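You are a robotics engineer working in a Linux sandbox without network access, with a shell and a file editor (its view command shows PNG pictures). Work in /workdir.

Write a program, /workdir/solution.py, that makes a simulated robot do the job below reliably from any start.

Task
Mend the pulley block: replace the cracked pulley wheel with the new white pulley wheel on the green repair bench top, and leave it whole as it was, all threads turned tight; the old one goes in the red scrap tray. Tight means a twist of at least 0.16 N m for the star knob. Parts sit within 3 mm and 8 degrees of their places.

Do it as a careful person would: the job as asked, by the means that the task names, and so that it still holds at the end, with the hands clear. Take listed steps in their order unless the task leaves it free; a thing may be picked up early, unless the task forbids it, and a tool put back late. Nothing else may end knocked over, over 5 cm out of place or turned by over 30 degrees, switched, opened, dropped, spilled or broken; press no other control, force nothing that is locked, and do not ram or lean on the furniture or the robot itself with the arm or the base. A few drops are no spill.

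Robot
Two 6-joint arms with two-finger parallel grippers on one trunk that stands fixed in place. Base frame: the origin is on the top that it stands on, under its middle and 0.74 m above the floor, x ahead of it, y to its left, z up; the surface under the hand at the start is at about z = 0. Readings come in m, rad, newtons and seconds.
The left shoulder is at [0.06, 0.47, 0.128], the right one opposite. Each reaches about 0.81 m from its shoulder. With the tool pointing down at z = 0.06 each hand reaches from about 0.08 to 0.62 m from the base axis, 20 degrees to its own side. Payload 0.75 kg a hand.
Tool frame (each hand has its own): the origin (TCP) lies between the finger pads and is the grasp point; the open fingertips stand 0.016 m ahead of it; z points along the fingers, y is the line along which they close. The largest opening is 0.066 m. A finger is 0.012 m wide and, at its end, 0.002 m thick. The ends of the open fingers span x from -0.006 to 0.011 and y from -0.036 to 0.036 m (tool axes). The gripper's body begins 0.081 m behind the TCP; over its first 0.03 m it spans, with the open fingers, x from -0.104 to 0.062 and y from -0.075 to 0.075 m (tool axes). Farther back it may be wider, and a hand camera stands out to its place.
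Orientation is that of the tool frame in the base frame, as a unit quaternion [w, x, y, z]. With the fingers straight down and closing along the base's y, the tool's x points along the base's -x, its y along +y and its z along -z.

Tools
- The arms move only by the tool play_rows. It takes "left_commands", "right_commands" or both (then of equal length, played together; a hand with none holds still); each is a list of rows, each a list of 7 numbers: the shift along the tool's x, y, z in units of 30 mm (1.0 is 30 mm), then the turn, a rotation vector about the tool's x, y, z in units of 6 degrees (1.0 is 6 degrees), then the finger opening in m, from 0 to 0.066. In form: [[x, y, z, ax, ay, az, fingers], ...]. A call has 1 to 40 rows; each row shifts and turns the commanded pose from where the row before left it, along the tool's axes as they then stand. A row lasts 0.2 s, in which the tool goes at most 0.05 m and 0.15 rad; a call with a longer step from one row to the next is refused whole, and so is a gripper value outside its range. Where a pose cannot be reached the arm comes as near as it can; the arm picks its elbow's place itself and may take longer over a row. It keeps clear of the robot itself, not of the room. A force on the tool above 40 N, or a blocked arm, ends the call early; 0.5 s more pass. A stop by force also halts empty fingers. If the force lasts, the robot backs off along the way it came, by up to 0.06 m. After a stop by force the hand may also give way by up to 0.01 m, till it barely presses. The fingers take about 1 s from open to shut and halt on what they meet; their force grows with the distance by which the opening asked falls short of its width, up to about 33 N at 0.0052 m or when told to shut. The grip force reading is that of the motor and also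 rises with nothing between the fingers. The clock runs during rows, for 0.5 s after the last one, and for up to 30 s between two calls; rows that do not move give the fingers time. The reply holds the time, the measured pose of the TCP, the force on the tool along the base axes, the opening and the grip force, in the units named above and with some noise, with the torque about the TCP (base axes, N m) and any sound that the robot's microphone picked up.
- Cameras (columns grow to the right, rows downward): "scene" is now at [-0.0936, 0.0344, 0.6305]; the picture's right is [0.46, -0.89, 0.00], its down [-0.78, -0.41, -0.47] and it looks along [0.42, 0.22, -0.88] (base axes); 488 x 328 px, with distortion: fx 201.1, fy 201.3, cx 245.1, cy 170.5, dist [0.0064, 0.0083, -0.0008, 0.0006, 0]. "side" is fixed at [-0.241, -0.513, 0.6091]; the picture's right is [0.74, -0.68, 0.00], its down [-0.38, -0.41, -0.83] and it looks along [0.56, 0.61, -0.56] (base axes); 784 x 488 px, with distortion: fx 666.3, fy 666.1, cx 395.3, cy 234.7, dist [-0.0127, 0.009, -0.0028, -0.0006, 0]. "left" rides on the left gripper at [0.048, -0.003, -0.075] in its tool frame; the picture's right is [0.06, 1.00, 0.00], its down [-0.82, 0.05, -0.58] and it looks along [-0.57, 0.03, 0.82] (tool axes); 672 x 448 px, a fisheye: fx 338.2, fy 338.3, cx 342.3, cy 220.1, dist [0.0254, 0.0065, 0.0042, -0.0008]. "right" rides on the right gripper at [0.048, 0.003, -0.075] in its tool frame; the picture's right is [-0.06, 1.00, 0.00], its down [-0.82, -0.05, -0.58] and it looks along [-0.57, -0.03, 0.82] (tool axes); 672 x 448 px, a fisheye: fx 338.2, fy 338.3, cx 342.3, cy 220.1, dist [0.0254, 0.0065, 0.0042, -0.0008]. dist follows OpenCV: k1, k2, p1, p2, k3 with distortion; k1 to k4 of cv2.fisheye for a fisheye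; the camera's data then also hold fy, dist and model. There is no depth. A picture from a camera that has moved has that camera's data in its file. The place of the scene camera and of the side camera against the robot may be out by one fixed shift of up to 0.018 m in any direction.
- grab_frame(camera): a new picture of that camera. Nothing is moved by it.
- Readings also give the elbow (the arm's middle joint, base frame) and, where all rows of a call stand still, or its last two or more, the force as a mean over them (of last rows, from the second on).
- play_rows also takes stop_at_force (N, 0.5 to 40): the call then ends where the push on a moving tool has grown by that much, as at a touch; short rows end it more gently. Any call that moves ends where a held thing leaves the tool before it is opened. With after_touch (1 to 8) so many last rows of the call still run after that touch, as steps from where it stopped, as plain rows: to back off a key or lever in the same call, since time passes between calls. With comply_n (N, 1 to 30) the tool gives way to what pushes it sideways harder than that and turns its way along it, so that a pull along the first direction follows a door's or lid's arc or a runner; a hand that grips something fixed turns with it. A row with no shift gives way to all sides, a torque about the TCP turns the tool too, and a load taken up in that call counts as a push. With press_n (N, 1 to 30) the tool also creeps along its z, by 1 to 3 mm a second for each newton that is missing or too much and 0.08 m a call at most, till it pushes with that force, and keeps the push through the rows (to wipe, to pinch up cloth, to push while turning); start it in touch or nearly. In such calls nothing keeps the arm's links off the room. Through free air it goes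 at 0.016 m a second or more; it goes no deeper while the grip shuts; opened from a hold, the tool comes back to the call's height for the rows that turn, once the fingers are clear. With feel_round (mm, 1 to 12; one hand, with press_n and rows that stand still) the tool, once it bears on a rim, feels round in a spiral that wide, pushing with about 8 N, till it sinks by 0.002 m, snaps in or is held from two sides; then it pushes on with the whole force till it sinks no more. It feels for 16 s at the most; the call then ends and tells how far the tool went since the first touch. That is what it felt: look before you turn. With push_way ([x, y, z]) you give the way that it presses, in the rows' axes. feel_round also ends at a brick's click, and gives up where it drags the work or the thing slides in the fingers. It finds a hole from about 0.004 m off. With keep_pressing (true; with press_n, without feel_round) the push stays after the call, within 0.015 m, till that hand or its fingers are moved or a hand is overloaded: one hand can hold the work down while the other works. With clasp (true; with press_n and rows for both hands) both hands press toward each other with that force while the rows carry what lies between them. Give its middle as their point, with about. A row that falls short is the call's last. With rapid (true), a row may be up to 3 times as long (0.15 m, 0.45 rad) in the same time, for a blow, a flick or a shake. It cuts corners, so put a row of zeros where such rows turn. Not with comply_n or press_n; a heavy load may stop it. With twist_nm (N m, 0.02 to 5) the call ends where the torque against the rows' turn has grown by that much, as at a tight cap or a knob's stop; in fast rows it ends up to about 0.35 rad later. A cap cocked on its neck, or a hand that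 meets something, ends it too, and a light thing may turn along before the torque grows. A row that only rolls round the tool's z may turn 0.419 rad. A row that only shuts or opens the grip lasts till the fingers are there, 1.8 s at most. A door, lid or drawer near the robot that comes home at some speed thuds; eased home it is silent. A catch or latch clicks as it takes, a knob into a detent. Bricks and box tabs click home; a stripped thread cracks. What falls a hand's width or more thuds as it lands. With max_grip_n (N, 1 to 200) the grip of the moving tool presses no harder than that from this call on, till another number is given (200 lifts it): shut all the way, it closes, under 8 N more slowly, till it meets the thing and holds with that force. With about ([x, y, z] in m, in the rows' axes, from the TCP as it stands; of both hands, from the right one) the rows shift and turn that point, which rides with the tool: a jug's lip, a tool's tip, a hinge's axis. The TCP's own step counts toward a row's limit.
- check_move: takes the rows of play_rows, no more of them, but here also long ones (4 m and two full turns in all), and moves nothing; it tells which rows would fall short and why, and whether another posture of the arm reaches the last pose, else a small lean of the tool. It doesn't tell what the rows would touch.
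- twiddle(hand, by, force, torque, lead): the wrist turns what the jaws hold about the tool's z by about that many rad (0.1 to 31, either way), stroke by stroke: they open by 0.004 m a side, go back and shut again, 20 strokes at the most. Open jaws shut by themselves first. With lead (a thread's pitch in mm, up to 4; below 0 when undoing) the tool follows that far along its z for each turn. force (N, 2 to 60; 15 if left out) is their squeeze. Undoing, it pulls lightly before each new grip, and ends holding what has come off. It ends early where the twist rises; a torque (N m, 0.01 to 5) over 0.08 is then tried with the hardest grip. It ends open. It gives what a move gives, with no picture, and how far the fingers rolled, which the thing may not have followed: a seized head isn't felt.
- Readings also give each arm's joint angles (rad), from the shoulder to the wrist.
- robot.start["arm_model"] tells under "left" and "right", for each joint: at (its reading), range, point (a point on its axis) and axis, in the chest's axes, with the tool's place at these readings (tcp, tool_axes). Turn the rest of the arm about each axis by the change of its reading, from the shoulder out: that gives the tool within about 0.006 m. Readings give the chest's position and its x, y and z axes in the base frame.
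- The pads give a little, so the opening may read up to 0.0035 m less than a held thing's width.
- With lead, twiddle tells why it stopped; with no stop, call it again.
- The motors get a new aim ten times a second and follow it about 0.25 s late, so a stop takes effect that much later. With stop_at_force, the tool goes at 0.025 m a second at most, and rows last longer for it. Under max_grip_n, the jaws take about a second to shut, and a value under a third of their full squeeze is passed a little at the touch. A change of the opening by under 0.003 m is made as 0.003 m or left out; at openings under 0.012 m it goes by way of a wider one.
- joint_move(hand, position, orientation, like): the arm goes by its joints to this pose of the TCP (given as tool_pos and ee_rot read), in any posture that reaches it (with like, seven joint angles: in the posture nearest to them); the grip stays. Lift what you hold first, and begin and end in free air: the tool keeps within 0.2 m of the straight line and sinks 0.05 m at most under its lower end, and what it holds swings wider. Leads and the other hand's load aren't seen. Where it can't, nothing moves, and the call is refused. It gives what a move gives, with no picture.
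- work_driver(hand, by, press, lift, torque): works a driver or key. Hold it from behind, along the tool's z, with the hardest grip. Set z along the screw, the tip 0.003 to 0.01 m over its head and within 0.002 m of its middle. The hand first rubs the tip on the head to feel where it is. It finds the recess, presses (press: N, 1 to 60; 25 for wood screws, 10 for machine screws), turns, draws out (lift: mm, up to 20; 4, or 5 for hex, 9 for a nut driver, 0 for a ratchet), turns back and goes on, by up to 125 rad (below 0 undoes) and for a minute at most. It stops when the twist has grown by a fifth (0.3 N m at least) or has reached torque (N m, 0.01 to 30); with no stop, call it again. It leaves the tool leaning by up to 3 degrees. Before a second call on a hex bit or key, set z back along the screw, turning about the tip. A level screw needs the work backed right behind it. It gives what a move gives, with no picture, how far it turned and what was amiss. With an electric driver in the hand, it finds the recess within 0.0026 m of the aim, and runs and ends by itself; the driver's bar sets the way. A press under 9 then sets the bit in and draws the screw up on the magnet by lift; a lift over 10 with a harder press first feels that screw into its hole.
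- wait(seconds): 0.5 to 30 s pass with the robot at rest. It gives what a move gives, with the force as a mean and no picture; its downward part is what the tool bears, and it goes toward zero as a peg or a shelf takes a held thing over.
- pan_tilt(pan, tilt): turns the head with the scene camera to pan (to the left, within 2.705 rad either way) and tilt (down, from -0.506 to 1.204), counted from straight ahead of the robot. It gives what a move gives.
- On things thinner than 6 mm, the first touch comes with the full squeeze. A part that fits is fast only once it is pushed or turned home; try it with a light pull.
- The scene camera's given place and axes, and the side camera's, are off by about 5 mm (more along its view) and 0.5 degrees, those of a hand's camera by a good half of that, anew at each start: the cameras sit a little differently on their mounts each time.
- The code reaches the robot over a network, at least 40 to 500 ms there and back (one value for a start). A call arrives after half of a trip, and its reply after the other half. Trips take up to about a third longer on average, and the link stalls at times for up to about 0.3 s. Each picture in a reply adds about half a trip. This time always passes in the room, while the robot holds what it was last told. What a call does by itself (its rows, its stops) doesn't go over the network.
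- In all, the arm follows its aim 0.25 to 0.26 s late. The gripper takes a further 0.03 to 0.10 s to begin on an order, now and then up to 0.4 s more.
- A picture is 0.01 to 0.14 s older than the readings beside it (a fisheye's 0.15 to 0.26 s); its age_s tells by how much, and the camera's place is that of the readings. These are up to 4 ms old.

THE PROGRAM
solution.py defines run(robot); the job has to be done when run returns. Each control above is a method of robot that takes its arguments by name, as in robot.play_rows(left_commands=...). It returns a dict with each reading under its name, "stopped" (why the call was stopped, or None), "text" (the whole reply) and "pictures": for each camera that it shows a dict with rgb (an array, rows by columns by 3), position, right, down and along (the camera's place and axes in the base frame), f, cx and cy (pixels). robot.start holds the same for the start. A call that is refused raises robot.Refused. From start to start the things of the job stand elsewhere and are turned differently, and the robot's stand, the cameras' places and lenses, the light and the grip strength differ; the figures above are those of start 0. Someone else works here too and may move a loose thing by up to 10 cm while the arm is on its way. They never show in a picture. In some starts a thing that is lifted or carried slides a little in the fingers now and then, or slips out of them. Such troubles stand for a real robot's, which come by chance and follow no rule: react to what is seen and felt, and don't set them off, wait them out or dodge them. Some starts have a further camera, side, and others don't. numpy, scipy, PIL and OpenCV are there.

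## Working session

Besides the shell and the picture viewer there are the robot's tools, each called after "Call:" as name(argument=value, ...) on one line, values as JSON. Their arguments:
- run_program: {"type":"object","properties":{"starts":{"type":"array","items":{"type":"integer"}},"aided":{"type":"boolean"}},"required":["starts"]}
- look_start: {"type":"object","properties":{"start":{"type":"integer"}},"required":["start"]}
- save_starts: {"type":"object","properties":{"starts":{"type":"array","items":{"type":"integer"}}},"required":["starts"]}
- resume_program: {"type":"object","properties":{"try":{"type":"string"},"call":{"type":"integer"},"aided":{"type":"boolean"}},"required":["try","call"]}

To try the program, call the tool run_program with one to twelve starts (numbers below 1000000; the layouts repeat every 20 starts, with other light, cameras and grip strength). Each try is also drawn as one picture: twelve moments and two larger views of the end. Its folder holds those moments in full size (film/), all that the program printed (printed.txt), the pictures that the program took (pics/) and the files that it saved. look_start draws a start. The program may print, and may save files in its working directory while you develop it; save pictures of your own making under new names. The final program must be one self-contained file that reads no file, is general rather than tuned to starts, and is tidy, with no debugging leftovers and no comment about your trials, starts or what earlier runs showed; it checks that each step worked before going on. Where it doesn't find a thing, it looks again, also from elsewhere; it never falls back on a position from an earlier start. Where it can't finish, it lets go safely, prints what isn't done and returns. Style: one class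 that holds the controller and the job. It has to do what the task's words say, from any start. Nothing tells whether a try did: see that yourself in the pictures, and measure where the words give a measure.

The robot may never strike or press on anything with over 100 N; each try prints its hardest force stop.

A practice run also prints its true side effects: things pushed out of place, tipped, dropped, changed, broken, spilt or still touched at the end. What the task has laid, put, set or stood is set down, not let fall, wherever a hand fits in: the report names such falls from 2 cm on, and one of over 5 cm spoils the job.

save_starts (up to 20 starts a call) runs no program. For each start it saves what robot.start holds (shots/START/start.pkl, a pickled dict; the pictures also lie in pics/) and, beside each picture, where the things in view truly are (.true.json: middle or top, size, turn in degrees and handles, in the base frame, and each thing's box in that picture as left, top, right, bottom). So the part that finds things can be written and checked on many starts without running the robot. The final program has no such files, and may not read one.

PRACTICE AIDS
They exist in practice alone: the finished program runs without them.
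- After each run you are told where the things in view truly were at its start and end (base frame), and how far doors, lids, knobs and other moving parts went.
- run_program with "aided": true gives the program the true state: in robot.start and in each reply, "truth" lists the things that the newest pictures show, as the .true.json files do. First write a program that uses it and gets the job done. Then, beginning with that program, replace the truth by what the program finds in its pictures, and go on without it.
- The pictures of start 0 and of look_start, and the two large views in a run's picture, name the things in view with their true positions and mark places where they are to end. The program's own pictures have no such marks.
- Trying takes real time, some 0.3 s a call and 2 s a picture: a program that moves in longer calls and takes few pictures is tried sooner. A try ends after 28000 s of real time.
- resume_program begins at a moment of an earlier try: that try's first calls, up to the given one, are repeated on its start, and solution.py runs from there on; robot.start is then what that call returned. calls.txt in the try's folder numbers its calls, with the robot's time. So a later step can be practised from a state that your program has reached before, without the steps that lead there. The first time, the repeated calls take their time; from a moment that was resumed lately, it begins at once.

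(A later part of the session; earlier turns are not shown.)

Call:
run_program(starts=[410,411,412,413,414,415,416,417,418,419])

```text
start 410: the program ran to its end; ended at 1005 s after 452 calls; force stops 1, the hardest at 46 N; side effects: none; picture: runs/049_start410/film.png
truly, at the start (base frame, m): white pulley wheel middle [0.25, 0.101, 0.037], turned -90.0 degrees; white pulley wheel middle [0.363, 0.075, 0.009], turned 56.0 degrees; cover plate middle [0.25, 0.058, 0.058], turned -90.0 degrees; thick washer middle [0.25, 0.101, 0.066], turned -90.0 degrees; thick washer middle [0.25, 0.015, 0.066], turned -90.0 degrees; star knob middle [0.25, 0.101, 0.084], turned -90.0 degrees; star knob middle [0.25, 0.015, 0.084], turned -90.0 degrees; cracked pulley wheel middle [0.25, 0.015, 0.037], turned -90.0 degrees; red scrap tray top [0.186, -0.157, 0.004], turned -114.0 degrees; pulley leaflet middle [0.529, 0.137, 0.133], turned -87.0 degrees; red scrap tray middle [0.186, -0.157, 0.016], turned -114.0 degrees; axle plate middle [0.25, 0.058, 0.047], turned -90.0 degrees; tap body middle [0.318, -0.312, 0.032], turned -90.0 degrees; valve stem middle [0.23, -0.287, 0.041], turned -90.0 degrees; valve stem middle [0.23, -0.332, 0.041], turned -90.0 degrees; black gasket middle [0.23, -0.374, 0.039], turned -90.0 degrees
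truly, at the end (base frame, m): brass spacer middle [0.25, 0.1, 0.05], turned -71.0 degrees; white pulley wheel middle [0.25, 0.101, 0.037], turned -70.0 degrees; brass spacer middle [0.234, 0.112, 0.05], turned -59.0 degrees; white pulley wheel middle [0.363, 0.075, 0.009], turned 56.0 degrees; cover plate middle [0.135, 0.169, 0.004], turned -135.0 degrees; thick washer middle [0.34, 0.279, 0.004], turned -90.0 degrees; thick washer middle [0.074, 0.216, 0.004], turned -90.0 degrees; star knob middle [0.341, 0.194, 0.014], turned -30.0 degrees; star knob middle [0.148, 0.29, 0.014], turned -30.0 degrees; cracked pulley wheel middle [0.25, 0.015, 0.037], turned -90.0 degrees; red scrap tray top [0.186, -0.157, 0.004], turned -114.0 degrees; black gasket middle [0.23, -0.374, 0.039], turned -90.0 degrees; black gasket middle [0.23, -0.416, 0.039], turned -90.0 degrees; tap body middle [0.318, -0.392, 0.032], turned -90.0 degrees; valve stem middle [0.23, -0.332, 0.041], turned -90.0 degrees; tap body middle [0.318, -0.312, 0.032], turned -90.0 degrees
truly, parts that move: yellow welcome box lid flap turns from 90 (shut) to 0 (open) degrees: 0 at the start, 0 to 0 on the way, 0 at the end
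Trying again, because the spacer slipped out of the fingers.
Trying again, because the left arm was stopped in row 3 (left hand): the force on the tool passed its limit at 46 N (the readings are from after the stop); the commanded pose is now the measured one.
Trying again, because the left arm was stopped in row 4 (left hand): the force on the tool changed by as much as was asked; the commanded pose now lies on the row's line, as far along as the tool got.
Trying again, because the left arm was stopped in row 4 (left hand): the force on the tool changed by as much as was asked; the commanded pose now lies on the row's line, as far along as the tool got.
Trying again, because the fingers did not get down round the spacer.
Trying again, because the fingers did not get down round the spacer.
Trying again, because the fingers did not get down round the spacer.
Trying again, because the left arm was stopped in row 4 (left hand): the force on the tool changed by as much as was asked; the commanded pose now lies on the row's line, as far along as the tool got.
Stopped, because that went wrong eight times. Not done: take off the spacer, scrap the cracked wheel, fit the new wheel, fit the spacer, fit the cover, fit the washer, fit the washer, fit the knob, fit the knob.

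start 411: the program ran to its end; ended at 756 s after 386 calls; force stops 0; side effects: none; picture: runs/049_start411/film.png
truly, at the start (base frame, m): white pulley wheel middle [0.25, 0.15, 0.037], turned -90.0 degrees; white pulley wheel middle [0.132, 0.271, 0.009], turned 166.0 degrees; cover plate middle [0.25, 0.107, 0.058], turned -90.0 degrees; thick washer middle [0.25, 0.15, 0.066], turned -90.0 degrees; thick washer middle [0.25, 0.064, 0.066], turned -90.0 degrees; star knob middle [0.25, 0.15, 0.084], turned -90.0 degrees; star knob middle [0.25, 0.064, 0.084], turned -90.0 degrees; cracked pulley wheel middle [0.25, 0.065, 0.037], turned -90.0 degrees; red scrap tray top [0.303, -0.102, 0.004], turned -100.0 degrees; red scrap tray middle [0.303, -0.102, 0.016], turned -100.0 degrees; pulley leaflet middle [0.553, 0.007, 0.133], turned -104.0 degrees; axle plate middle [0.25, 0.107, 0.047], turned -90.0 degrees; tap body middle [0.318, -0.262, 0.032], turned -90.0 degrees; valve stem middle [0.23, -0.238, 0.041], turned -90.0 degrees; valve stem middle [0.23, -0.283, 0.041], turned -90.0 degrees; tap body middle [0.318, -0.342, 0.032], turned -90.0 degrees
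truly, at the end (base frame, m): white pulley wheel middle [0.25, 0.151, 0.037], turned -90.0 degrees; white pulley wheel middle [0.25, 0.065, 0.037], turned 151.0 degrees; cover plate middle [0.25, 0.108, 0.058], turned -90.0 degrees; thick washer middle [0.251, 0.151, 0.066], turned -135.0 degrees; thick washer middle [0.25, 0.065, 0.066], turned -76.0 degrees; star knob middle [0.25, 0.151, 0.084], turned 155.0 degrees; star knob middle [0.25, 0.065, 0.084], turned 144.0 degrees; cracked pulley wheel middle [0.302, -0.103, 0.013], turned -75.0 degrees; red scrap tray top [0.303, -0.102, 0.004], turned -100.0 degrees; black gasket middle [0.23, -0.366, 0.039], turned -90.0 degrees; black gasket middle [0.23, -0.324, 0.039], turned -90.0 degrees; tap body middle [0.318, -0.342, 0.032], turned -90.0 degrees; valve stem middle [0.23, -0.283, 0.041], turned -90.0 degrees; tap body middle [0.318, -0.262, 0.032], turned -90.0 degrees; valve stem middle [0.23, -0.238, 0.041], turned -90.0 degrees; axle plate middle [0.25, 0.108, 0.047], turned -90.0 degrees

start 412: the program ran to its end; ended at 736 s after 381 calls; force stops 0; side effects: none; picture: runs/049_start412/film.png
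truly, at the start (base frame, m): white pulley wheel middle [0.25, 0.1, 0.037], turned -90.0 degrees; white pulley wheel middle [0.244, 0.275, 0.009], turned -13.0 degrees; cover plate middle [0.25, 0.057, 0.058], turned -90.0 degrees; thick washer middle [0.25, 0.1, 0.066], turned -90.0 degrees; thick washer middle [0.25, 0.014, 0.066], turned -90.0 degrees; star knob middle [0.25, 0.1, 0.084], turned -90.0 degrees; star knob middle [0.25, 0.014, 0.084], turned -90.0 degrees; cracked pulley wheel middle [0.25, 0.015, 0.037], turned -90.0 degrees; red scrap tray top [0.182, -0.147, 0.004], turned -70.0 degrees; red scrap tray middle [0.182, -0.147, 0.016], turned -70.0 degrees; tap body middle [0.318, -0.312, 0.032], turned -90.0 degrees; valve stem middle [0.23, -0.288, 0.041], turned -90.0 degrees; axle plate middle [0.25, 0.057, 0.047], turned -90.0 degrees; valve stem middle [0.23, -0.333, 0.041], turned -90.0 degrees; pulley leaflet middle [0.595, -0.051, 0.133], turned -92.0 degrees; black gasket middle [0.23, -0.374, 0.039], turned -90.0 degrees
truly, at the end (base frame, m): white pulley wheel middle [0.25, 0.101, 0.037], turned -90.0 degrees; white pulley wheel middle [0.25, 0.014, 0.037], turned -58.0 degrees; cover plate middle [0.251, 0.057, 0.058], turned -90.0 degrees; thick washer middle [0.251, 0.101, 0.066], turned -90.0 degrees; thick washer middle [0.25, 0.014, 0.066], turned -121.0 degrees; star knob middle [0.25, 0.101, 0.084], turned 152.0 degrees; star knob middle [0.25, 0.015, 0.084], turned 146.0 degrees; cracked pulley wheel middle [0.183, -0.146, 0.013], turned -120.0 degrees; red scrap tray top [0.182, -0.147, 0.004], turned -70.0 degrees; black gasket middle [0.23, -0.416, 0.039], turned -90.0 degrees; black gasket middle [0.23, -0.374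, 0.039], turned -90.0 degrees; tap body middle [0.318, -0.392, 0.032], turned -90.0 degrees; valve stem middle [0.23, -0.333, 0.041], turned -90.0 degrees; tap body middle [0.318, -0.312, 0.032], turned -90.0 degrees; valve stem middle [0.23, -0.288, 0.041], turned -90.0 degrees; red scrap tray middle [0.182, -0.147, 0.016], turned -70.0 degrees
truly, parts that move: yellow welcome box lid flap turns from 90 (shut) to 0 (open) degrees: 0 at the start, 0 to 0 on the way, 0 at the end

start 413: the program ran to its end; ended at 788 s after 402 calls; force stops 0; side effects: none; picture: runs/049_start413/film.png
truly, at the start (base frame, m): white pulley wheel middle [0.25, 0.001, 0.037], turned -90.0 degrees; white pulley wheel middle [0.125, 0.037, 0.009], turned 129.0 degrees; cover plate middle [0.25, -0.042, 0.058], turned -90.0 degrees; thick washer middle [0.25, 0.001, 0.066], turned -90.0 degrees; thick washer middle [0.25, -0.085, 0.066], turned -90.0 degrees; star knob middle [0.25, 0.001, 0.084], turned -90.0 degrees; star knob middle [0.25, -0.085, 0.084], turned -90.0 degrees; cracked pulley wheel middle [0.25, -0.085, 0.037], turned -90.0 degrees; red scrap tray top [0.287, -0.265, 0.004], turned -80.0 degrees; axle plate middle [0.25, -0.042, 0.047], turned -90.0 degrees; red scrap tray middle [0.287, -0.265, 0.016], turned -80.0 degrees; valve stem middle [0.23, -0.387, 0.041], turned -90.0 degrees; pulley leaflet middle [0.558, -0.109, 0.133], turned -87.0 degrees; tap body middle [0.318, -0.412, 0.032], turned -90.0 degrees; valve stem middle [0.23, -0.432, 0.041], turned -90.0 degrees; black gasket middle [0.23, -0.474, 0.039], turned -90.0 degrees
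truly, at the end (base frame, m): white pulley wheel middle [0.25, 0.0, 0.037], turned -90.0 degrees; white pulley wheel middle [0.249, -0.085, 0.037], turned 174.0 degrees; cover plate middle [0.249, -0.043, 0.058], turned -90.0 degrees; thick washer middle [0.25, 0.0, 0.066], turned -91.0 degrees; thick washer middle [0.249, -0.086, 0.066], turned -121.0 degrees; star knob middle [0.25, 0.0, 0.084], turned 164.0 degrees; star knob middle [0.25, -0.086, 0.084], turned 160.0 degrees; cracked pulley wheel middle [0.283, -0.265, 0.013], turned -135.0 degrees; red scrap tray top [0.287, -0.265, 0.004], turned -80.0 degrees; valve stem middle [0.23, -0.387, 0.041], turned -90.0 degrees; tap body middle [0.318, -0.412, 0.032], turned -90.0 degrees; valve stem middle [0.23, -0.432, 0.041], turned -90.0 degrees; black gasket middle [0.23, -0.474, 0.039], turned -90.0 degrees; tap body middle [0.318, -0.492, 0.032], turned -90.0 degrees; black gasket middle [0.23, -0.516, 0.039], turned -90.0 degrees; red scrap tray middle [0.287, -0.265, 0.016], turned -80.0 degrees
truly, parts that move: yellow welcome box lid flap turns from 90 (shut) to 0 (open) degrees: 0 at the start, 0 to 0 on the way, 0 at the end; yellow welcome box right lid wing turns from 90 (shut) to 0 (open) degrees: 0 at the start, 0 to 0 on the way, 0 at the end; yellow welcome box lid turns from 90 (shut) to 0 (open) degrees: 0 at the start, 0 to 0 on the way, 0 at the end

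start 414: the program ran to its end; ended at 812 s after 376 calls; force stops 0; side effects: none; picture: runs/049_start414/film.png
truly, at the start (base frame, m): white pulley wheel middle [0.25, 0.1, 0.037], turned -90.0 degrees; white pulley wheel middle [0.184, 0.261, 0.009], turned -53.0 degrees; cover plate middle [0.25, 0.057, 0.058], turned -90.0 degrees; thick washer middle [0.25, 0.1, 0.066], turned -90.0 degrees; thick washer middle [0.25, 0.014, 0.066], turned -90.0 degrees; star knob middle [0.25, 0.1, 0.084], turned -90.0 degrees; star knob middle [0.25, 0.014, 0.084], turned -90.0 degrees; cracked pulley wheel middle [0.25, 0.015, 0.037], turned -90.0 degrees; red scrap tray top [0.254, -0.143, 0.004], turned -99.0 degrees; pulley leaflet middle [0.493, -0.023, 0.133], turned -99.0 degrees; red scrap tray middle [0.254, -0.143, 0.016], turned -99.0 degrees; axle plate middle [0.25, 0.057, 0.047], turned -90.0 degrees; tap body middle [0.318, -0.312, 0.032], turned -90.0 degrees; valve stem middle [0.23, -0.288, 0.041], turned -90.0 degrees; valve stem middle [0.23, -0.333, 0.041], turned -90.0 degrees; black gasket middle [0.23, -0.374, 0.039], turned -90.0 degrees
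truly, at the end (base frame, m): white pulley wheel middle [0.251, 0.1, 0.037], turned -90.0 degrees; white pulley wheel middle [0.25, 0.014, 0.037], turned -82.0 degrees; cover plate middle [0.25, 0.057, 0.058], turned -90.0 degrees; thick washer middle [0.25, 0.1, 0.066], turned -90.0 degrees; thick washer middle [0.25, 0.014, 0.066], turned -46.0 degrees; star knob middle [0.25, 0.1, 0.084], turned -32.0 degrees; star knob middle [0.25, 0.014, 0.084], turned 142.0 degrees; cracked pulley wheel middle [0.253, -0.14, 0.013], turned -120.0 degrees; red scrap tray top [0.254, -0.143, 0.004], turned -99.0 degrees; black gasket middle [0.23, -0.416, 0.039], turned -90.0 degrees; black gasket middle [0.23, -0.374, 0.039], turned -90.0 degrees; tap body middle [0.318, -0.392, 0.032], turned -90.0 degrees; valve stem middle [0.23, -0.333, 0.041], turned -90.0 degrees; tap body middle [0.318, -0.312, 0.032], turned -90.0 degrees; valve stem middle [0.23, -0.288, 0.041], turned -90.0 degrees; red scrap tray middle [0.254, -0.143, 0.016], turned -99.0 degrees

start 415: the program ran to its end; ended at 832 s after 393 calls; force stops 0; side effects: none; picture: runs/049_start415/film.png
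truly, at the start (base frame, m): white pulley wheel middle [0.25, 0.001, 0.037], turned -90.0 degrees; white pulley wheel middle [0.115, 0.176, 0.009], turned 48.0 degrees; cover plate middle [0.25, -0.042, 0.058], turned -90.0 degrees; thick washer middle [0.25, 0.001, 0.066], turned -90.0 degrees; thick washer middle [0.25, -0.085, 0.066], turned -90.0 degrees; star knob middle [0.25, 0.001, 0.084], turned -90.0 degrees; star knob middle [0.25, -0.085, 0.084], turned -90.0 degrees; cracked pulley wheel middle [0.25, -0.085, 0.037], turned -90.0 degrees; red scrap tray top [0.256, -0.242, 0.004], turned -92.0 degrees; pulley leaflet middle [0.466, 0.001, 0.133], turned -93.0 degrees; tap body middle [0.318, -0.412, 0.032], turned -90.0 degrees; axle plate middle [0.25, -0.042, 0.047], turned -90.0 degrees; tap body middle [0.318, -0.492, 0.032], turned -90.0 degrees; valve stem middle [0.23, -0.387, 0.041], turned -90.0 degrees; valve stem middle [0.23, -0.432, 0.041], turned -90.0 degrees; red scrap tray middle [0.256, -0.242, 0.016], turned -92.0 degrees
truly, at the end (base frame, m): brass spacer middle [0.25, 0.001, 0.05], turned -90.0 degrees; white pulley wheel middle [0.25, 0.001, 0.037], turned -90.0 degrees; brass spacer middle [0.25, -0.085, 0.024], turned -90.0 degrees; white pulley wheel middle [0.249, -0.085, 0.037], turned 137.0 degrees; cover plate middle [0.25, -0.042, 0.058], turned 89.0 degrees; thick washer middle [0.25, 0.001, 0.066], turned 120.0 degrees; thick washer middle [0.25, -0.084, 0.066], turned 179.0 degrees; star knob middle [0.25, 0.001, 0.084], turned 42.0 degrees; star knob middle [0.25, -0.085, 0.084], turned 162.0 degrees; cracked pulley wheel middle [0.255, -0.242, 0.013], turned -135.0 degrees; red scrap tray top [0.256, -0.242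, 0.004], turned -92.0 degrees; valve stem middle [0.23, -0.387, 0.041], turned -90.0 degrees; tap body middle [0.318, -0.412, 0.032], turned -90.0 degrees; valve stem middle [0.23, -0.432, 0.041], turned -90.0 degrees; black gasket middle [0.23, -0.474, 0.039], turned -90.0 degrees; tap body middle [0.318, -0.492, 0.032], turned -90.0 degrees
truly, parts that move: yellow welcome box lid flap turns from 90 (shut) to 0 (open) degrees: 0 at the start, 0 to 0 on the way, 0 at the end; yellow welcome box right lid wing turns from 90 (shut) to 0 (open) degrees: 0 at the start, 0 to 0 on the way, 0 at the end; yellow welcome box lid turns from 90 (shut) to 0 (open) degrees: 0 at the start, 0 to 0 on the way, 0 at the end

start 416: the program ran to its end; ended at 793 s after 374 calls; force stops 0; side effects: none; picture: runs/049_start416/film.png
truly, at the start (base frame, m): white pulley wheel middle [0.25, 0.101, 0.037], turned -90.0 degrees; white pulley wheel middle [0.168, 0.225, 0.009], turned -134.0 degrees; cover plate middle [0.25, 0.058, 0.058], turned -90.0 degrees; thick washer middle [0.25, 0.101, 0.066], turned -90.0 degrees; thick washer middle [0.25, 0.015, 0.066], turned -90.0 degrees; star knob middle [0.25, 0.101, 0.084], turned -90.0 degrees; star knob middle [0.25, 0.015, 0.084], turned -90.0 degrees; cracked pulley wheel middle [0.25, 0.015, 0.037], turned -90.0 degrees; red scrap tray top [0.212, -0.183, 0.004], turned -81.0 degrees; axle plate middle [0.25, 0.058, 0.047], turned -90.0 degrees; pulley leaflet middle [0.482, 0.024, 0.133], turned -83.0 degrees; red scrap tray middle [0.212, -0.183, 0.016], turned -81.0 degrees; valve stem middle [0.23, -0.287, 0.041], turned -90.0 degrees; tap body middle [0.318, -0.312, 0.032], turned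 -90.0 degrees; valve stem middle [0.23, -0.332, 0.041], turned -90.0 degrees; black gasket middle [0.23, -0.374, 0.039], turned -90.0 degrees
truly, at the end (base frame, m): white pulley wheel middle [0.25, 0.101, 0.037], turned -90.0 degrees; white pulley wheel middle [0.25, 0.016, 0.037], turned -165.0 degrees; cover plate middle [0.25, 0.059, 0.058], turned -90.0 degrees; thick washer middle [0.251, 0.101, 0.066], turned -106.0 degrees; thick washer middle [0.25, 0.015, 0.066], turned -46.0 degrees; star knob middle [0.25, 0.101, 0.084], turned 156.0 degrees; star knob middle [0.25, 0.015, 0.084], turned -88.0 degrees; cracked pulley wheel middle [0.212, -0.183, 0.013], turned -120.0 degrees; red scrap tray top [0.212, -0.183, 0.004], turned -81.0 degrees; black gasket middle [0.23, -0.374, 0.039], turned -90.0 degrees; black gasket middle [0.23, -0.416, 0.039], turned -90.0 degrees; tap body middle [0.318, -0.392, 0.032], turned -90.0 degrees; valve stem middle [0.23, -0.332, 0.041], turned -90.0 degrees; tap body middle [0.318, -0.312, 0.032], turned -90.0 degrees; valve stem middle [0.23, -0.287, 0.041], turned -90.0 degrees; red scrap tray middle [0.212, -0.183, 0.016], turned -81.0 degrees
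truly, parts that move: yellow welcome box lid flap turns from 90 (shut) to 0 (open) degrees: 0 at the start, 0 to 0 on the way, 0 at the end

start 417: the program ran to its end; ended at 847 s after 400 calls; force stops 0; side effects: none; picture: runs/049_start417/film.png
truly, at the start (base frame, m): white pulley wheel middle [0.25, 0.101, 0.037], turned -90.0 degrees; white pulley wheel middle [0.251, 0.299, 0.009], turned -77.0 degrees; cover plate middle [0.25, 0.058, 0.058], turned -90.0 degrees; thick washer middle [0.25, 0.101, 0.066], turned -90.0 degrees; thick washer middle [0.25, 0.015, 0.066], turned -90.0 degrees; star knob middle [0.25, 0.101, 0.084], turned -90.0 degrees; star knob middle [0.25, 0.015, 0.084], turned -90.0 degrees; cracked pulley wheel middle [0.25, 0.015, 0.037], turned -90.0 degrees; red scrap tray top [0.303, -0.159, 0.004], turned -113.0 degrees; red scrap tray middle [0.303, -0.159, 0.016], turned -113.0 degrees; axle plate middle [0.25, 0.058, 0.047], turned -90.0 degrees; pulley leaflet middle [0.546, -0.081, 0.133], turned -91.0 degrees; tap body middle [0.318, -0.312, 0.032], turned -90.0 degrees; valve stem middle [0.23, -0.287, 0.041], turned -90.0 degrees; valve stem middle [0.23, -0.332, 0.041], turned -90.0 degrees; black gasket middle [0.23, -0.374, 0.039], turned -90.0 degrees
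truly, at the end (base frame, m): white pulley wheel middle [0.25, 0.101, 0.037], turned -90.0 degrees; white pulley wheel middle [0.25, 0.014, 0.037], turned -123.0 degrees; cover plate middle [0.25, 0.058, 0.058], turned -90.0 degrees; thick washer middle [0.25, 0.101, 0.066], turned -120.0 degrees; thick washer middle [0.25, 0.015, 0.066], turned -75.0 degrees; star knob middle [0.25, 0.101, 0.084], turned 154.0 degrees; star knob middle [0.25, 0.015, 0.084], turned 88.0 degrees; cracked pulley wheel middle [0.303, -0.154, 0.013], turned -120.0 degrees; red scrap tray top [0.303, -0.159, 0.004], turned -113.0 degrees; black gasket middle [0.23, -0.416, 0.039], turned -90.0 degrees; black gasket middle [0.23, -0.374, 0.039], turned -90.0 degrees; tap body middle [0.318, -0.392, 0.032], turned -90.0 degrees; valve stem middle [0.23, -0.332, 0.041], turned -90.0 degrees; tap body middle [0.318, -0.312, 0.032], turned -90.0 degrees; valve stem middle [0.23, -0.287, 0.041], turned -90.0 degrees; red scrap tray middle [0.303, -0.159, 0.016], turned -113.0 degrees
Trying again, because the cover slipped out of the fingers.

start 418: the program ran to its end; ended at 732 s after 375 calls; force stops 0; side effects: none; picture: runs/049_start418/film.png
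truly, at the start (base frame, m): white pulley wheel middle [0.25, 0.101, 0.037], turned -90.0 degrees; white pulley wheel middle [0.151, 0.051, 0.009], turned 104.0 degrees; cover plate middle [0.25, 0.058, 0.058], turned -90.0 degrees; thick washer middle [0.25, 0.101, 0.066], turned -90.0 degrees; thick washer middle [0.25, 0.015, 0.066], turned -90.0 degrees; star knob middle [0.25, 0.101, 0.084], turned -90.0 degrees; star knob middle [0.25, 0.015, 0.084], turned -90.0 degrees; cracked pulley wheel middle [0.25, 0.015, 0.037], turned -90.0 degrees; red scrap tray top [0.163, -0.184, 0.004], turned -76.0 degrees; axle plate middle [0.25, 0.058, 0.047], turned -90.0 degrees; pulley leaflet middle [0.584, 0.182, 0.133], turned -90.0 degrees; tap body middle [0.318, -0.312, 0.032], turned -90.0 degrees; valve stem middle [0.23, -0.287, 0.041], turned -90.0 degrees; red scrap tray middle [0.163, -0.184, 0.016], turned -76.0 degrees; valve stem middle [0.23, -0.332, 0.041], turned -90.0 degrees; black gasket middle [0.23, -0.374, 0.039], turned -90.0 degrees
truly, at the end (base frame, m): white pulley wheel middle [0.25, 0.101, 0.037], turned -90.0 degrees; white pulley wheel middle [0.25, 0.015, 0.037], turned 101.0 degrees; cover plate middle [0.25, 0.058, 0.058], turned -90.0 degrees; thick washer middle [0.251, 0.101, 0.066], turned -89.0 degrees; thick washer middle [0.25, 0.015, 0.066], turned -116.0 degrees; star knob middle [0.25, 0.101, 0.084], turned 151.0 degrees; star knob middle [0.25, 0.015, 0.084], turned 146.0 degrees; cracked pulley wheel middle [0.163, -0.182, 0.013], turned -121.0 degrees; red scrap tray top [0.164, -0.181, 0.004], turned -76.0 degrees; black gasket middle [0.23, -0.374, 0.039], turned -90.0 degrees; black gasket middle [0.23, -0.416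, 0.039], turned -90.0 degrees; tap body middle [0.318, -0.392, 0.032], turned -90.0 degrees; valve stem middle [0.23, -0.332, 0.041], turned -90.0 degrees; tap body middle [0.318, -0.312, 0.032], turned -90.0 degrees; valve stem middle [0.23, -0.287, 0.041], turned -90.0 degrees; red scrap tray middle [0.164, -0.181, 0.016], turned -76.0 degrees

start 419: the program ran to its end; ended at 824 s after 380 calls; force stops 0; side effects: none; picture: runs/049_start419/film.png
truly, at the start (base frame, m): white pulley wheel middle [0.25, 0.15, 0.037], turned -90.0 degrees; white pulley wheel middle [0.336, 0.299, 0.009], turned -7.0 degrees; cover plate middle [0.25, 0.107, 0.058], turned -90.0 degrees; thick washer middle [0.25, 0.15, 0.066], turned -90.0 degrees; thick washer middle [0.25, 0.064, 0.066], turned -90.0 degrees; star knob middle [0.25, 0.15, 0.084], turned -90.0 degrees; star knob middle [0.25, 0.064, 0.084], turned -90.0 degrees; cracked pulley wheel middle [0.25, 0.065, 0.037], turned -90.0 degrees; red scrap tray top [0.132, -0.128, 0.004], turned -80.0 degrees; axle plate middle [0.25, 0.107, 0.047], turned -90.0 degrees; valve stem middle [0.23, -0.238, 0.041], turned -90.0 degrees; red scrap tray middle [0.132, -0.128, 0.016], turned -80.0 degrees; tap body middle [0.318, -0.262, 0.032], turned -90.0 degrees; pulley leaflet middle [0.554, 0.015, 0.133], turned -84.0 degrees; valve stem middle [0.23, -0.283, 0.041], turned -90.0 degrees; black gasket middle [0.23, -0.324, 0.039], turned -90.0 degrees
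truly, at the end (base frame, m): white pulley wheel middle [0.25, 0.151, 0.037], turned -90.0 degrees; white pulley wheel middle [0.25, 0.064, 0.037], turned -67.0 degrees; cover plate middle [0.25, 0.108, 0.058], turned -90.0 degrees; thick washer middle [0.251, 0.151, 0.066], turned -60.0 degrees; thick washer middle [0.25, 0.065, 0.066], turned -121.0 degrees; star knob middle [0.25, 0.151, 0.084], turned 153.0 degrees; star knob middle [0.25, 0.065, 0.084], turned 143.0 degrees; cracked pulley wheel middle [0.132, -0.128, 0.013], turned -30.0 degrees; red scrap tray top [0.132, -0.128, 0.004], turned -80.0 degrees; black gasket middle [0.23, -0.366, 0.039], turned -90.0 degrees; tap body middle [0.318, -0.342, 0.032], turned -90.0 degrees; black gasket middle [0.23, -0.324, 0.039], turned -90.0 degrees; valve stem middle [0.23, -0.283, 0.041], turned -90.0 degrees; tap body middle [0.318, -0.262, 0.032], turned -90.0 degrees; valve stem middle [0.23, -0.238, 0.041], turned -90.0 degrees; axle plate middle [0.25, 0.108, 0.047], turned -90.0 degrees
truly, parts that move: yellow welcome box lid flap turns from 90 (shut) to 0 (open) degrees: 0 at the start, 0 to 0 on the way, 0 at the end
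```

```bash
cd /workdir; sed -n '165,300p' runs/049_start410/calls.txt | awk '{printf "%s:%s:%s ",$1,$2,substr($4,1,1)}'; echo; ls runs/049_start410/pics | grep png | tr '\n' ' '; cat mont.py; cat dev/drop.py
```

```text
165:376.2:p 166:380.5:p 167:380.6:g 168:384.7:p 169:384.8:g 170:389.1:p 171:389.2:g 172:393.9:p 173:399.4:p 174:399.5:g 175:403.8:p 176:404.0:g 177:408.5:p 178:408.6:g 179:413.4:p 180:422.3:p 181:423.1:p 182:424.4:p 183:425.4:p 184:426.4:p 185:427.4:p 186:428.4:p 187:429.5:p 188:430.6:p 189:432.3:p 190:433.6:p 191:435.8:p 192:436.8:p 193:441.2:p 194:441.4:g 195:445.6:p 196:445.7:g 197:450.3:p 198:450.4:g 199:455.5:p 200:460.9:p 201:461.0:g 202:465.2:p 203:465.3:g 204:469.6:p 205:469.7:g 206:474.5:p 207:483.5:p 208:484.5:p 209:485.7:p 210:486.8:p 211:487.8:p 212:488.8:p 213:489.8:p 214:490.8:p 215:491.8:p 216:492.9:p 217:493.9:p 218:495.8:p 219:497.0:p 220:499.4:p 221:500.4:p 222:504.9:p 223:505.0:g 224:509.2:p 225:509.3:g 226:513.5:p 227:513.6:g 228:518.6:p 229:524.0:p 230:524.1:g 231:528.3:p 232:528.4:g 233:532.6:p 234:532.7:g 235:537.9:p 236:547.0:p 237:547.8:p 238:549.0:p 239:550.0:p 240:551.0:p 241:552.0:p 242:553.1:p 243:554.1:p 244:555.1:p 245:556.2:p 246:557.2:p 247:559.1:p 248:560.1:p 249:561.1:p 250:562.2:p 251:563.2:p 252:564.2:p 253:565.3:p 254:566.3:p 255:567.3:p 256:568.3:p 257:569.4:p 258:571.8:p 259:572.8:p 260:577.0:p 261:577.1:g 262:581.3:p 263:581.5:g 264:585.9:p 265:586.0:g 266:590.9:p 267:596.4:p 268:596.5:g 269:600.7:p 270:600.8:g 271:605.0:p 272:605.1:g 273:610.0:p 274:615.4:p 275:616.6:p 276:617.7:p 277:618.7:p 278:619.7:p 279:620.7:p 280:621.7:p 281:622.8:p 282:623.8:p 283:624.8:p 284:626.5:p 285:627.5:p 286:628.5:p 287:629.5:p 288:630.5:p 289:631.5:p 290:632.6:p 291:633.6:p 292:634.6:p 293:635.6:p 294:636.6:p 295:638.9:p 296:639.9:p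 297:642.7:p 298:642.8:g 299:647.0:p 300:647.1:g 
000_left.png 000_right.png 000_scene.png 000_side.png 005_scene.png 008_right.png 011_right.png 014_right.png 016_right.png 019_right.png 023_left.png 026_left.png 029_left.png 031_left.png 034_left.png 037_left.png 073_left.png 080_left.png 082_left.png 113_left.png 119_left.png 121_left.png 128_left.png 135_left.png 137_left.png 147_left.png 153_left.png 155_left.png 163_left.png 170_left.png 172_left.png 184_left.png 186_left.png 188_left.png 191_left.png 193_left.png 195_left.png 203_left.png 205_left.png 207_left.png 211_right.png 213_right.png 215_right.png 232_left.png 235_left.png 237_left.png 240_right.png 242_right.png 245_right.png 264_left.png 266_left.png 268_left.png 272_right.png 274_right.png 276_right.png 304_left.png 307_left.png 309_left.png 312_right.png 314_right.png 316_right.png 343_left.png 345_left.png 348_left.png 351_right.png 353_right.png 355_right.png 357_right.png 359_right.png 361_right.png 365_scene.png 367_right.png 369_right.png 371_right.png 373_right.png 375_right.png 377_right.png 379_right.png 381_right.png 384_right.png 387_left.png 389_left.png 391_left.png 394_right.png 396_right.png 399_right.png 402_left.png 404_left.png 406_left.png 424_left.png 426_left.png 428_left.png 431_right.png 433_right.png 435_right.png 437_right.png 440_right.png 442_right.png 444_right.png 446_right.png 448_right.png 451_scene.png 453_right.png 455_right.png 457_right.png 459_right.png 461_right.png 463_right.png 465_right.png 467_right.png 469_right.png 473_left.png 475_left.png 477_left.png 480_right.png 482_right.png 484_right.png 487_left.png 489_left.png 492_left.png import sys,cv2,numpy as np,os
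def mont(files,out,cols=3,scale=1.0,crop=None,labels=None):
    ims=[]
    for i,f in enumerate(files):
        im=cv2.imread(f) if isinstance(f,str) else f
        if crop: im=im[crop[1]:crop[3],crop[0]:crop[2]]
        if ims and (np.array(im.shape[:2])!=sh).any(): im=cv2.resize(im,(int(sh[1]),int(sh[0])),interpolation=cv2.INTER_CUBIC)
        sh=np.array(im.shape[:2])
        im=cv2.resize(im,None,fx=scale,fy=scale,interpolation=cv2.INTER_CUBIC if scale>=1 else cv2.INTER_AREA)
        lab=labels[i] if labels else (os.path.basename(f) if isinstance(f,str) else str(i))
        cv2.putText(im,lab,(4,14),0,0.5,(0,255,255),1); ims.append(im)
    while len(ims)%cols: ims.append(np.zeros_like(ims[0]))
    cv2.imwrite(out,np.vstack([np.hstack(ims[r:r+cols]) for r in range(0,len(ims),cols)]))
if __name__=='__main__':
    mont(sys.argv[4:],sys.argv[1],int(sys.argv[2]),float(sys.argv[3]))
"""practice only: opens the fingers in mid-carry to exercise the recovery"""
from exp3 import *
class Dropper(Spy):
    plan=None;origin=None;near=False
    def play_rows(s,**a):
        key=next(k for k in a if 'commands' in k);rows=a[key];arm=s.j.arms[key[:-9]]
        if s.plan is not None and s.origin is not None and arm.held and s.armed():
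            T=arm.command
            for k,r in enumerate(rows):
                T=T@pose(np.array(r[:3])*0.03,np.radians(np.array(r[3:6])*6))
                if (norm((T[:3,3]-apply(inv(s.j.base(arm)),s.j.parts['tray'].T[:3,3]))[:2])<s.plan if s.near else norm(T[:3,3]-s.origin)>s.plan):
                    s.j.p('DROP',arm.held.label,round(s.plan*1e3));s.plan=None;w=min(0.066,arm.width+0.009)
                    a[key]=[list(r) for r in rows[:k]]+[[*r[:6],w] for r in (list(rows[k:k+2])+[[0]*7]*3)[:3]]
                    r=dict(Spy.__getattr__(s,'play_rows')(**a));r['stopped']='stopped: the held thing left the tool (test)';r[key[:-9]+'_width']=0.0
                    return r
        return Spy.__getattr__(s,'play_rows')(**a)
    def armed(s):
        names=[sys._getframe(k).f_code.co_name for k in range(2,9)]
        return ('rise' in names or 'travel' in names or s.near and 'settle' in names) and 'rest' not in names
class D(X):
    def close_on(j,a,p):
        super().close_on(a,p);j.robot.origin=a.command[:3,3].copy()
def dsetup(robot,cls=D):
    robot=Dropper(robot);j=cls(robot);j.t0=time.time();robot.j=j;return j
def dresume(robot,path):
    j=resume(robot,path,D);j.robot=Dropper(robot,j.robot.n);j.robot.j=j;return j
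def drops(j,which,seed,low=0.035,high=0.07,last=99):
    rng=np.random.default_rng(seed)
    for i,(_,step,part) in list(enumerate(j.steps()))[j.done:last]:
        j.robot.origin=None;j.robot.plan=rng.uniform(low,high) if i in which else None
        j.persist(step,part)
    j.call_on(None)
def lresume(robot,run,look,st):
    j=dresume(robot,f'{run}/state{st:03d}.pkl');vars(j).update(pickle.load(open(f'/workdir/runs/{run}/look{look:03d}.pkl','rb'))['state']);j.robot.n=look;return j
def guarded(f):
    def run(robot):
        try: f(robot)
        except RuntimeError as e: print('GAVE UP',str(e)[:100])
    return run
def misplace(j,part,rng):
    """practice only: the part is believed to be up to 10 cm from where it is"""
    pts=j.obstacles([part])
    for _ in range(60):
        a=rng.uniform(0,6.28);T=pose(rng.uniform(0.06,0.1)*np.array([np.cos(a),np.sin(a),0]))@part.T@pose(turn=(0,0,rng.uniform(-.4,.4)))
        old,part.T=part.T,T
        if part_clearance(T,part.kind,pts)>0.01 and any(j.reaches(a,part) for a in j.arms.values()):
            j.p('MISPLACED',part.label,old[:3,3]*1e3,'->',T[:3,3]*1e3);return
        part.T=old
def trial(j,seed,pdrop,pmove,low=0.035,high=0.085,last=99):
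    rng=np.random.default_rng(seed);which=rng.random(14)<pdrop;moved=rng.random(14)<pmove;plans=rng.uniform(low,high,14)
    for i,(verb,step,part) in list(enumerate(j.steps()))[j.done:last]:
        j.robot.origin=None;j.robot.plan=plans[i] if which[i] else None
        if verb=='scrap' and pmove: misplace(j,j.parts['tray'],rng)
        if verb=='fit' and moved[i]: misplace(j,part,rng)
        j.persist(step,part)
    j.call_on(None);print('DONE')

def far_trial(j,seed,pdrop,low,high,rounds=3):
    rng=np.random.default_rng(seed);which=rng.random(14)<pdrop;plans=rng.uniform(low,high,14);R=j.robot
    for i,(verb,step,part) in list(enumerate(j.steps()))[j.done:]:
        R.origin=None;R.plan=plans[i] if which[i] else None
        if verb!='scrap': j.persist(step,part);continue
        for k in range(rounds):
            R.near=True;R.origin=None;R.plan=rng.uniform(0.03,0.095);j.persist(step,part);R.near=False;R.plan=None
            j.p('SCRAPPED',j.scrapped,apply(inv(j.parts['tray'].T),part.T[:3,3])*1e3,j.truths('cracked'),j.truths('tray'))
            tray=j.parts['tray'];arm=max((j.main,j.helper),key=lambda a:j.reaches(a,tray))
            if k==rounds-1 or not j.has_room(part,j.grasps(arm,'cracked',part.T)[:1]): break
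            j.scrapped=False;j.fetch(arm,part);j.rise(arm,0.035);j.park(arm);j.done-=1
    j.call_on(None);print('DONE')
```

View /workdir/runs/049_start410/film.png

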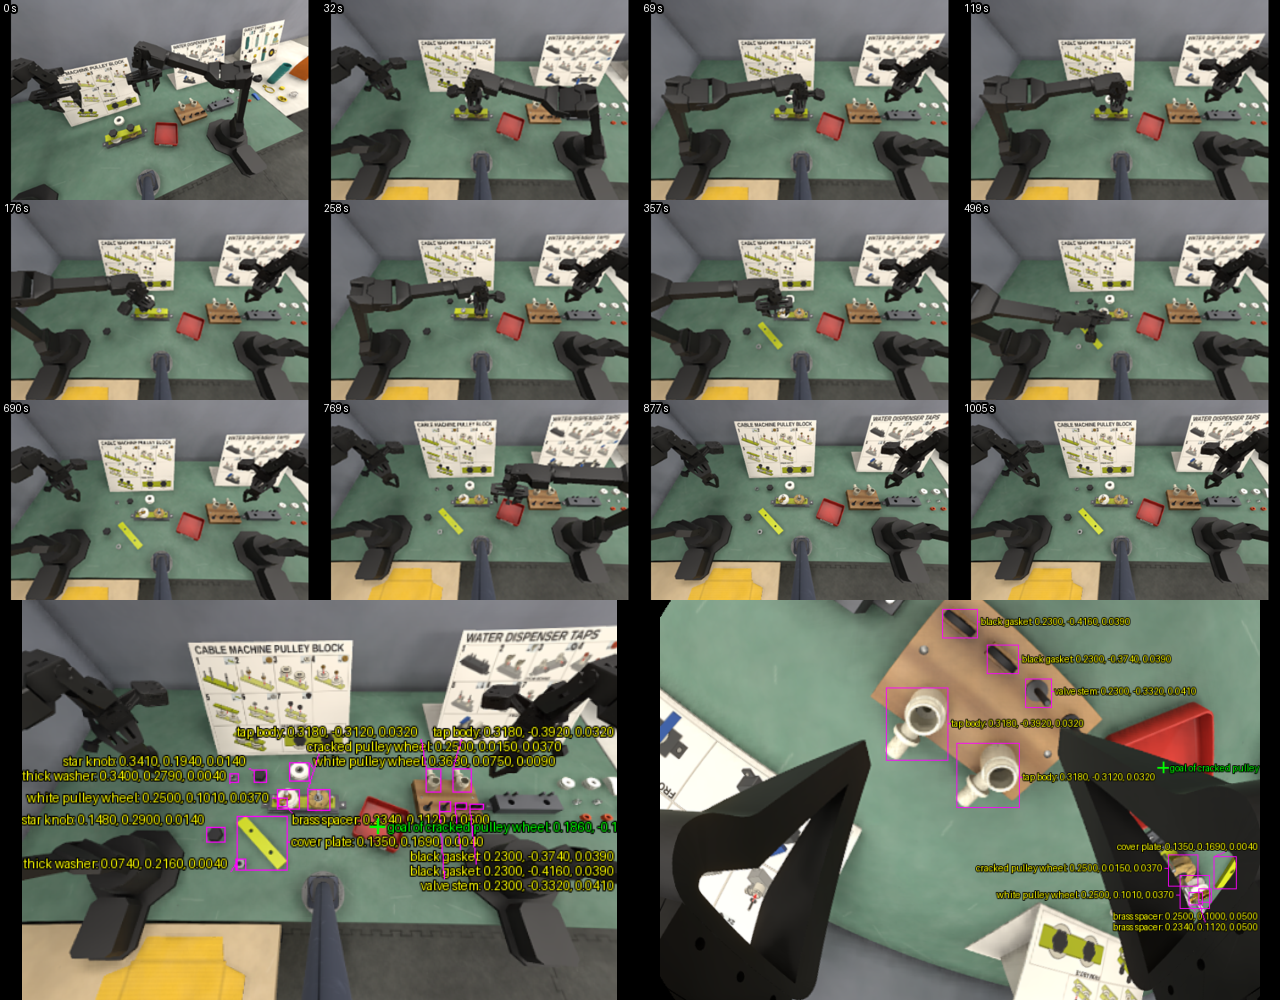

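View /workdir/runs/049_start415/film.png

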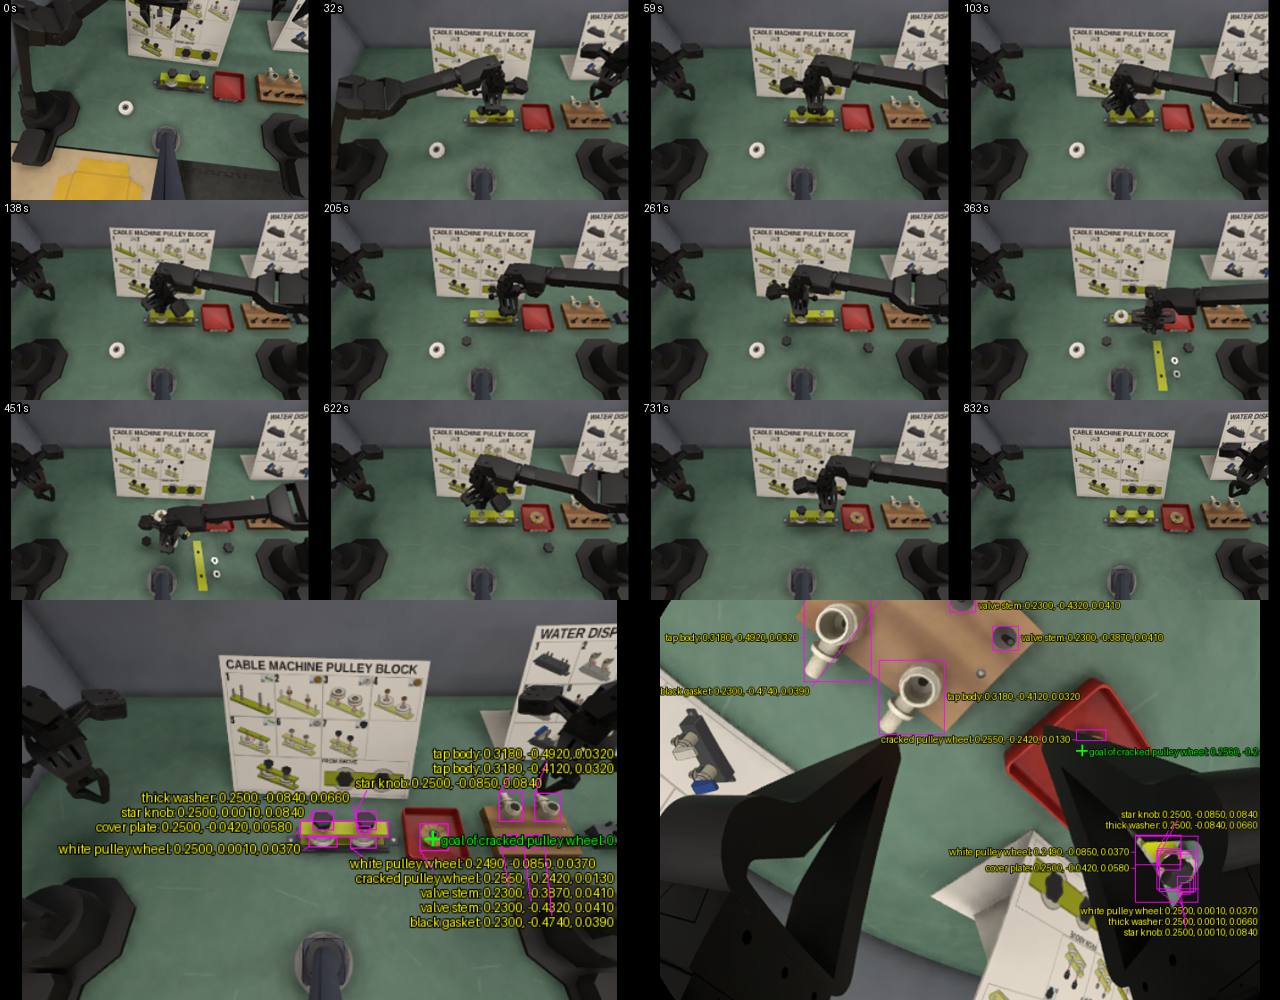

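```bash
cd /workdir/runs/049_start410/pics && python3 /workdir/mont.py /workdir/view/a.png 3 0.66 203_left.png 205_left.png 207_left.png 211_right.png 213_right.png 215_right.png 232_left.png 235_left.png 237_left.png; sed -n '150,166p' ../calls.txt | awk '{printf "%s:%s:%s ",$1,$2,substr($4,1,1)}'
```

```text
150:345.6:g 151:350.1:p 152:350.2:g 153:354.5:p 154:354.6:g 155:357.2:p 156:357.3:g 157:361.4:p 158:361.5:g 159:365.6:p 160:365.7:g 161:370.8:p 162:372.1:p 163:373.4:p 164:375.2:p 165:376.2:p 166:380.5:p 
```

View /workdir/view/a.png

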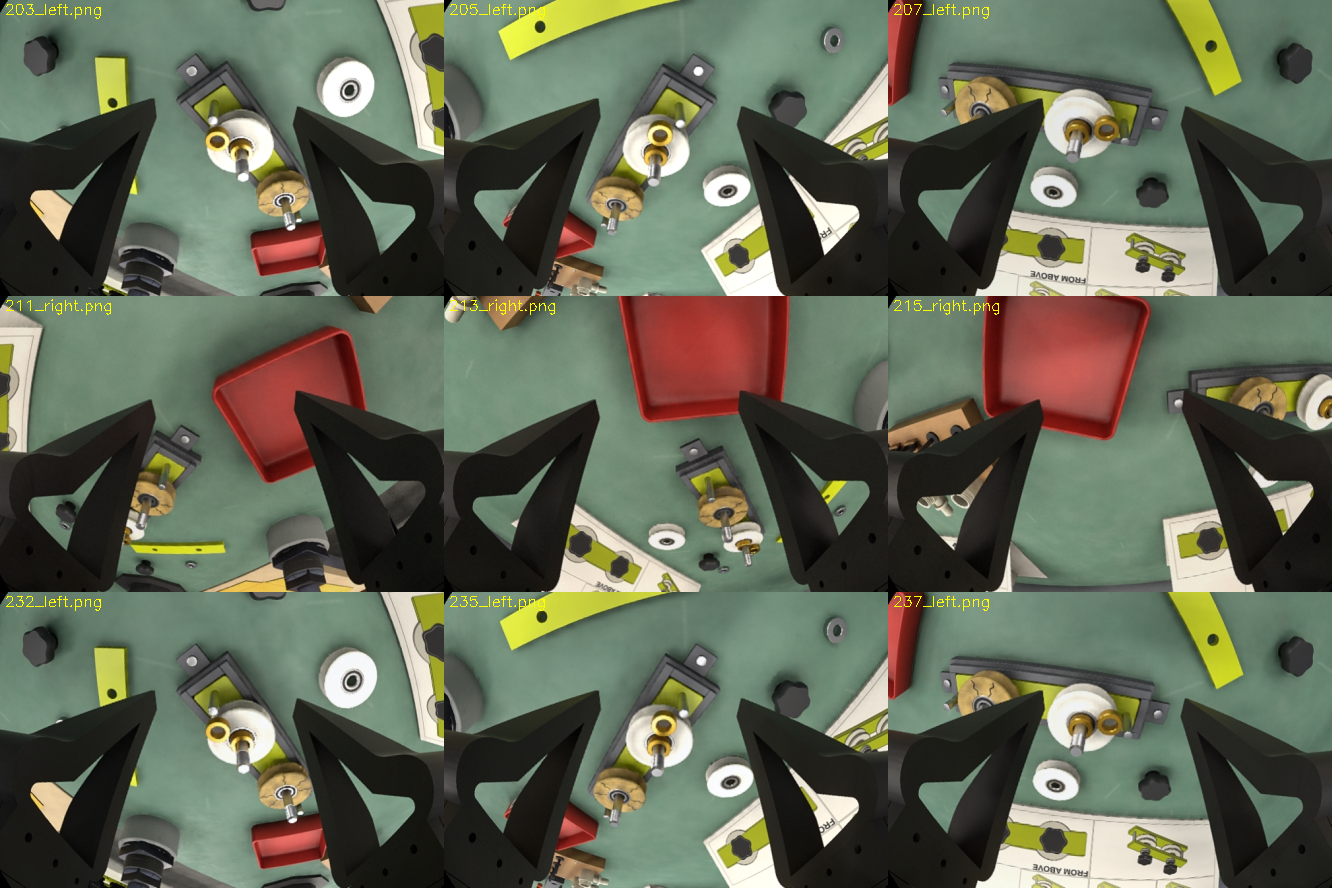

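Call:
save_starts(starts=[410])

```text
shots/410: start.pkl, pics/000_scene.true.json, pics/000_right.true.json, pics/000_left.true.json, pics/000_side.true.json
```

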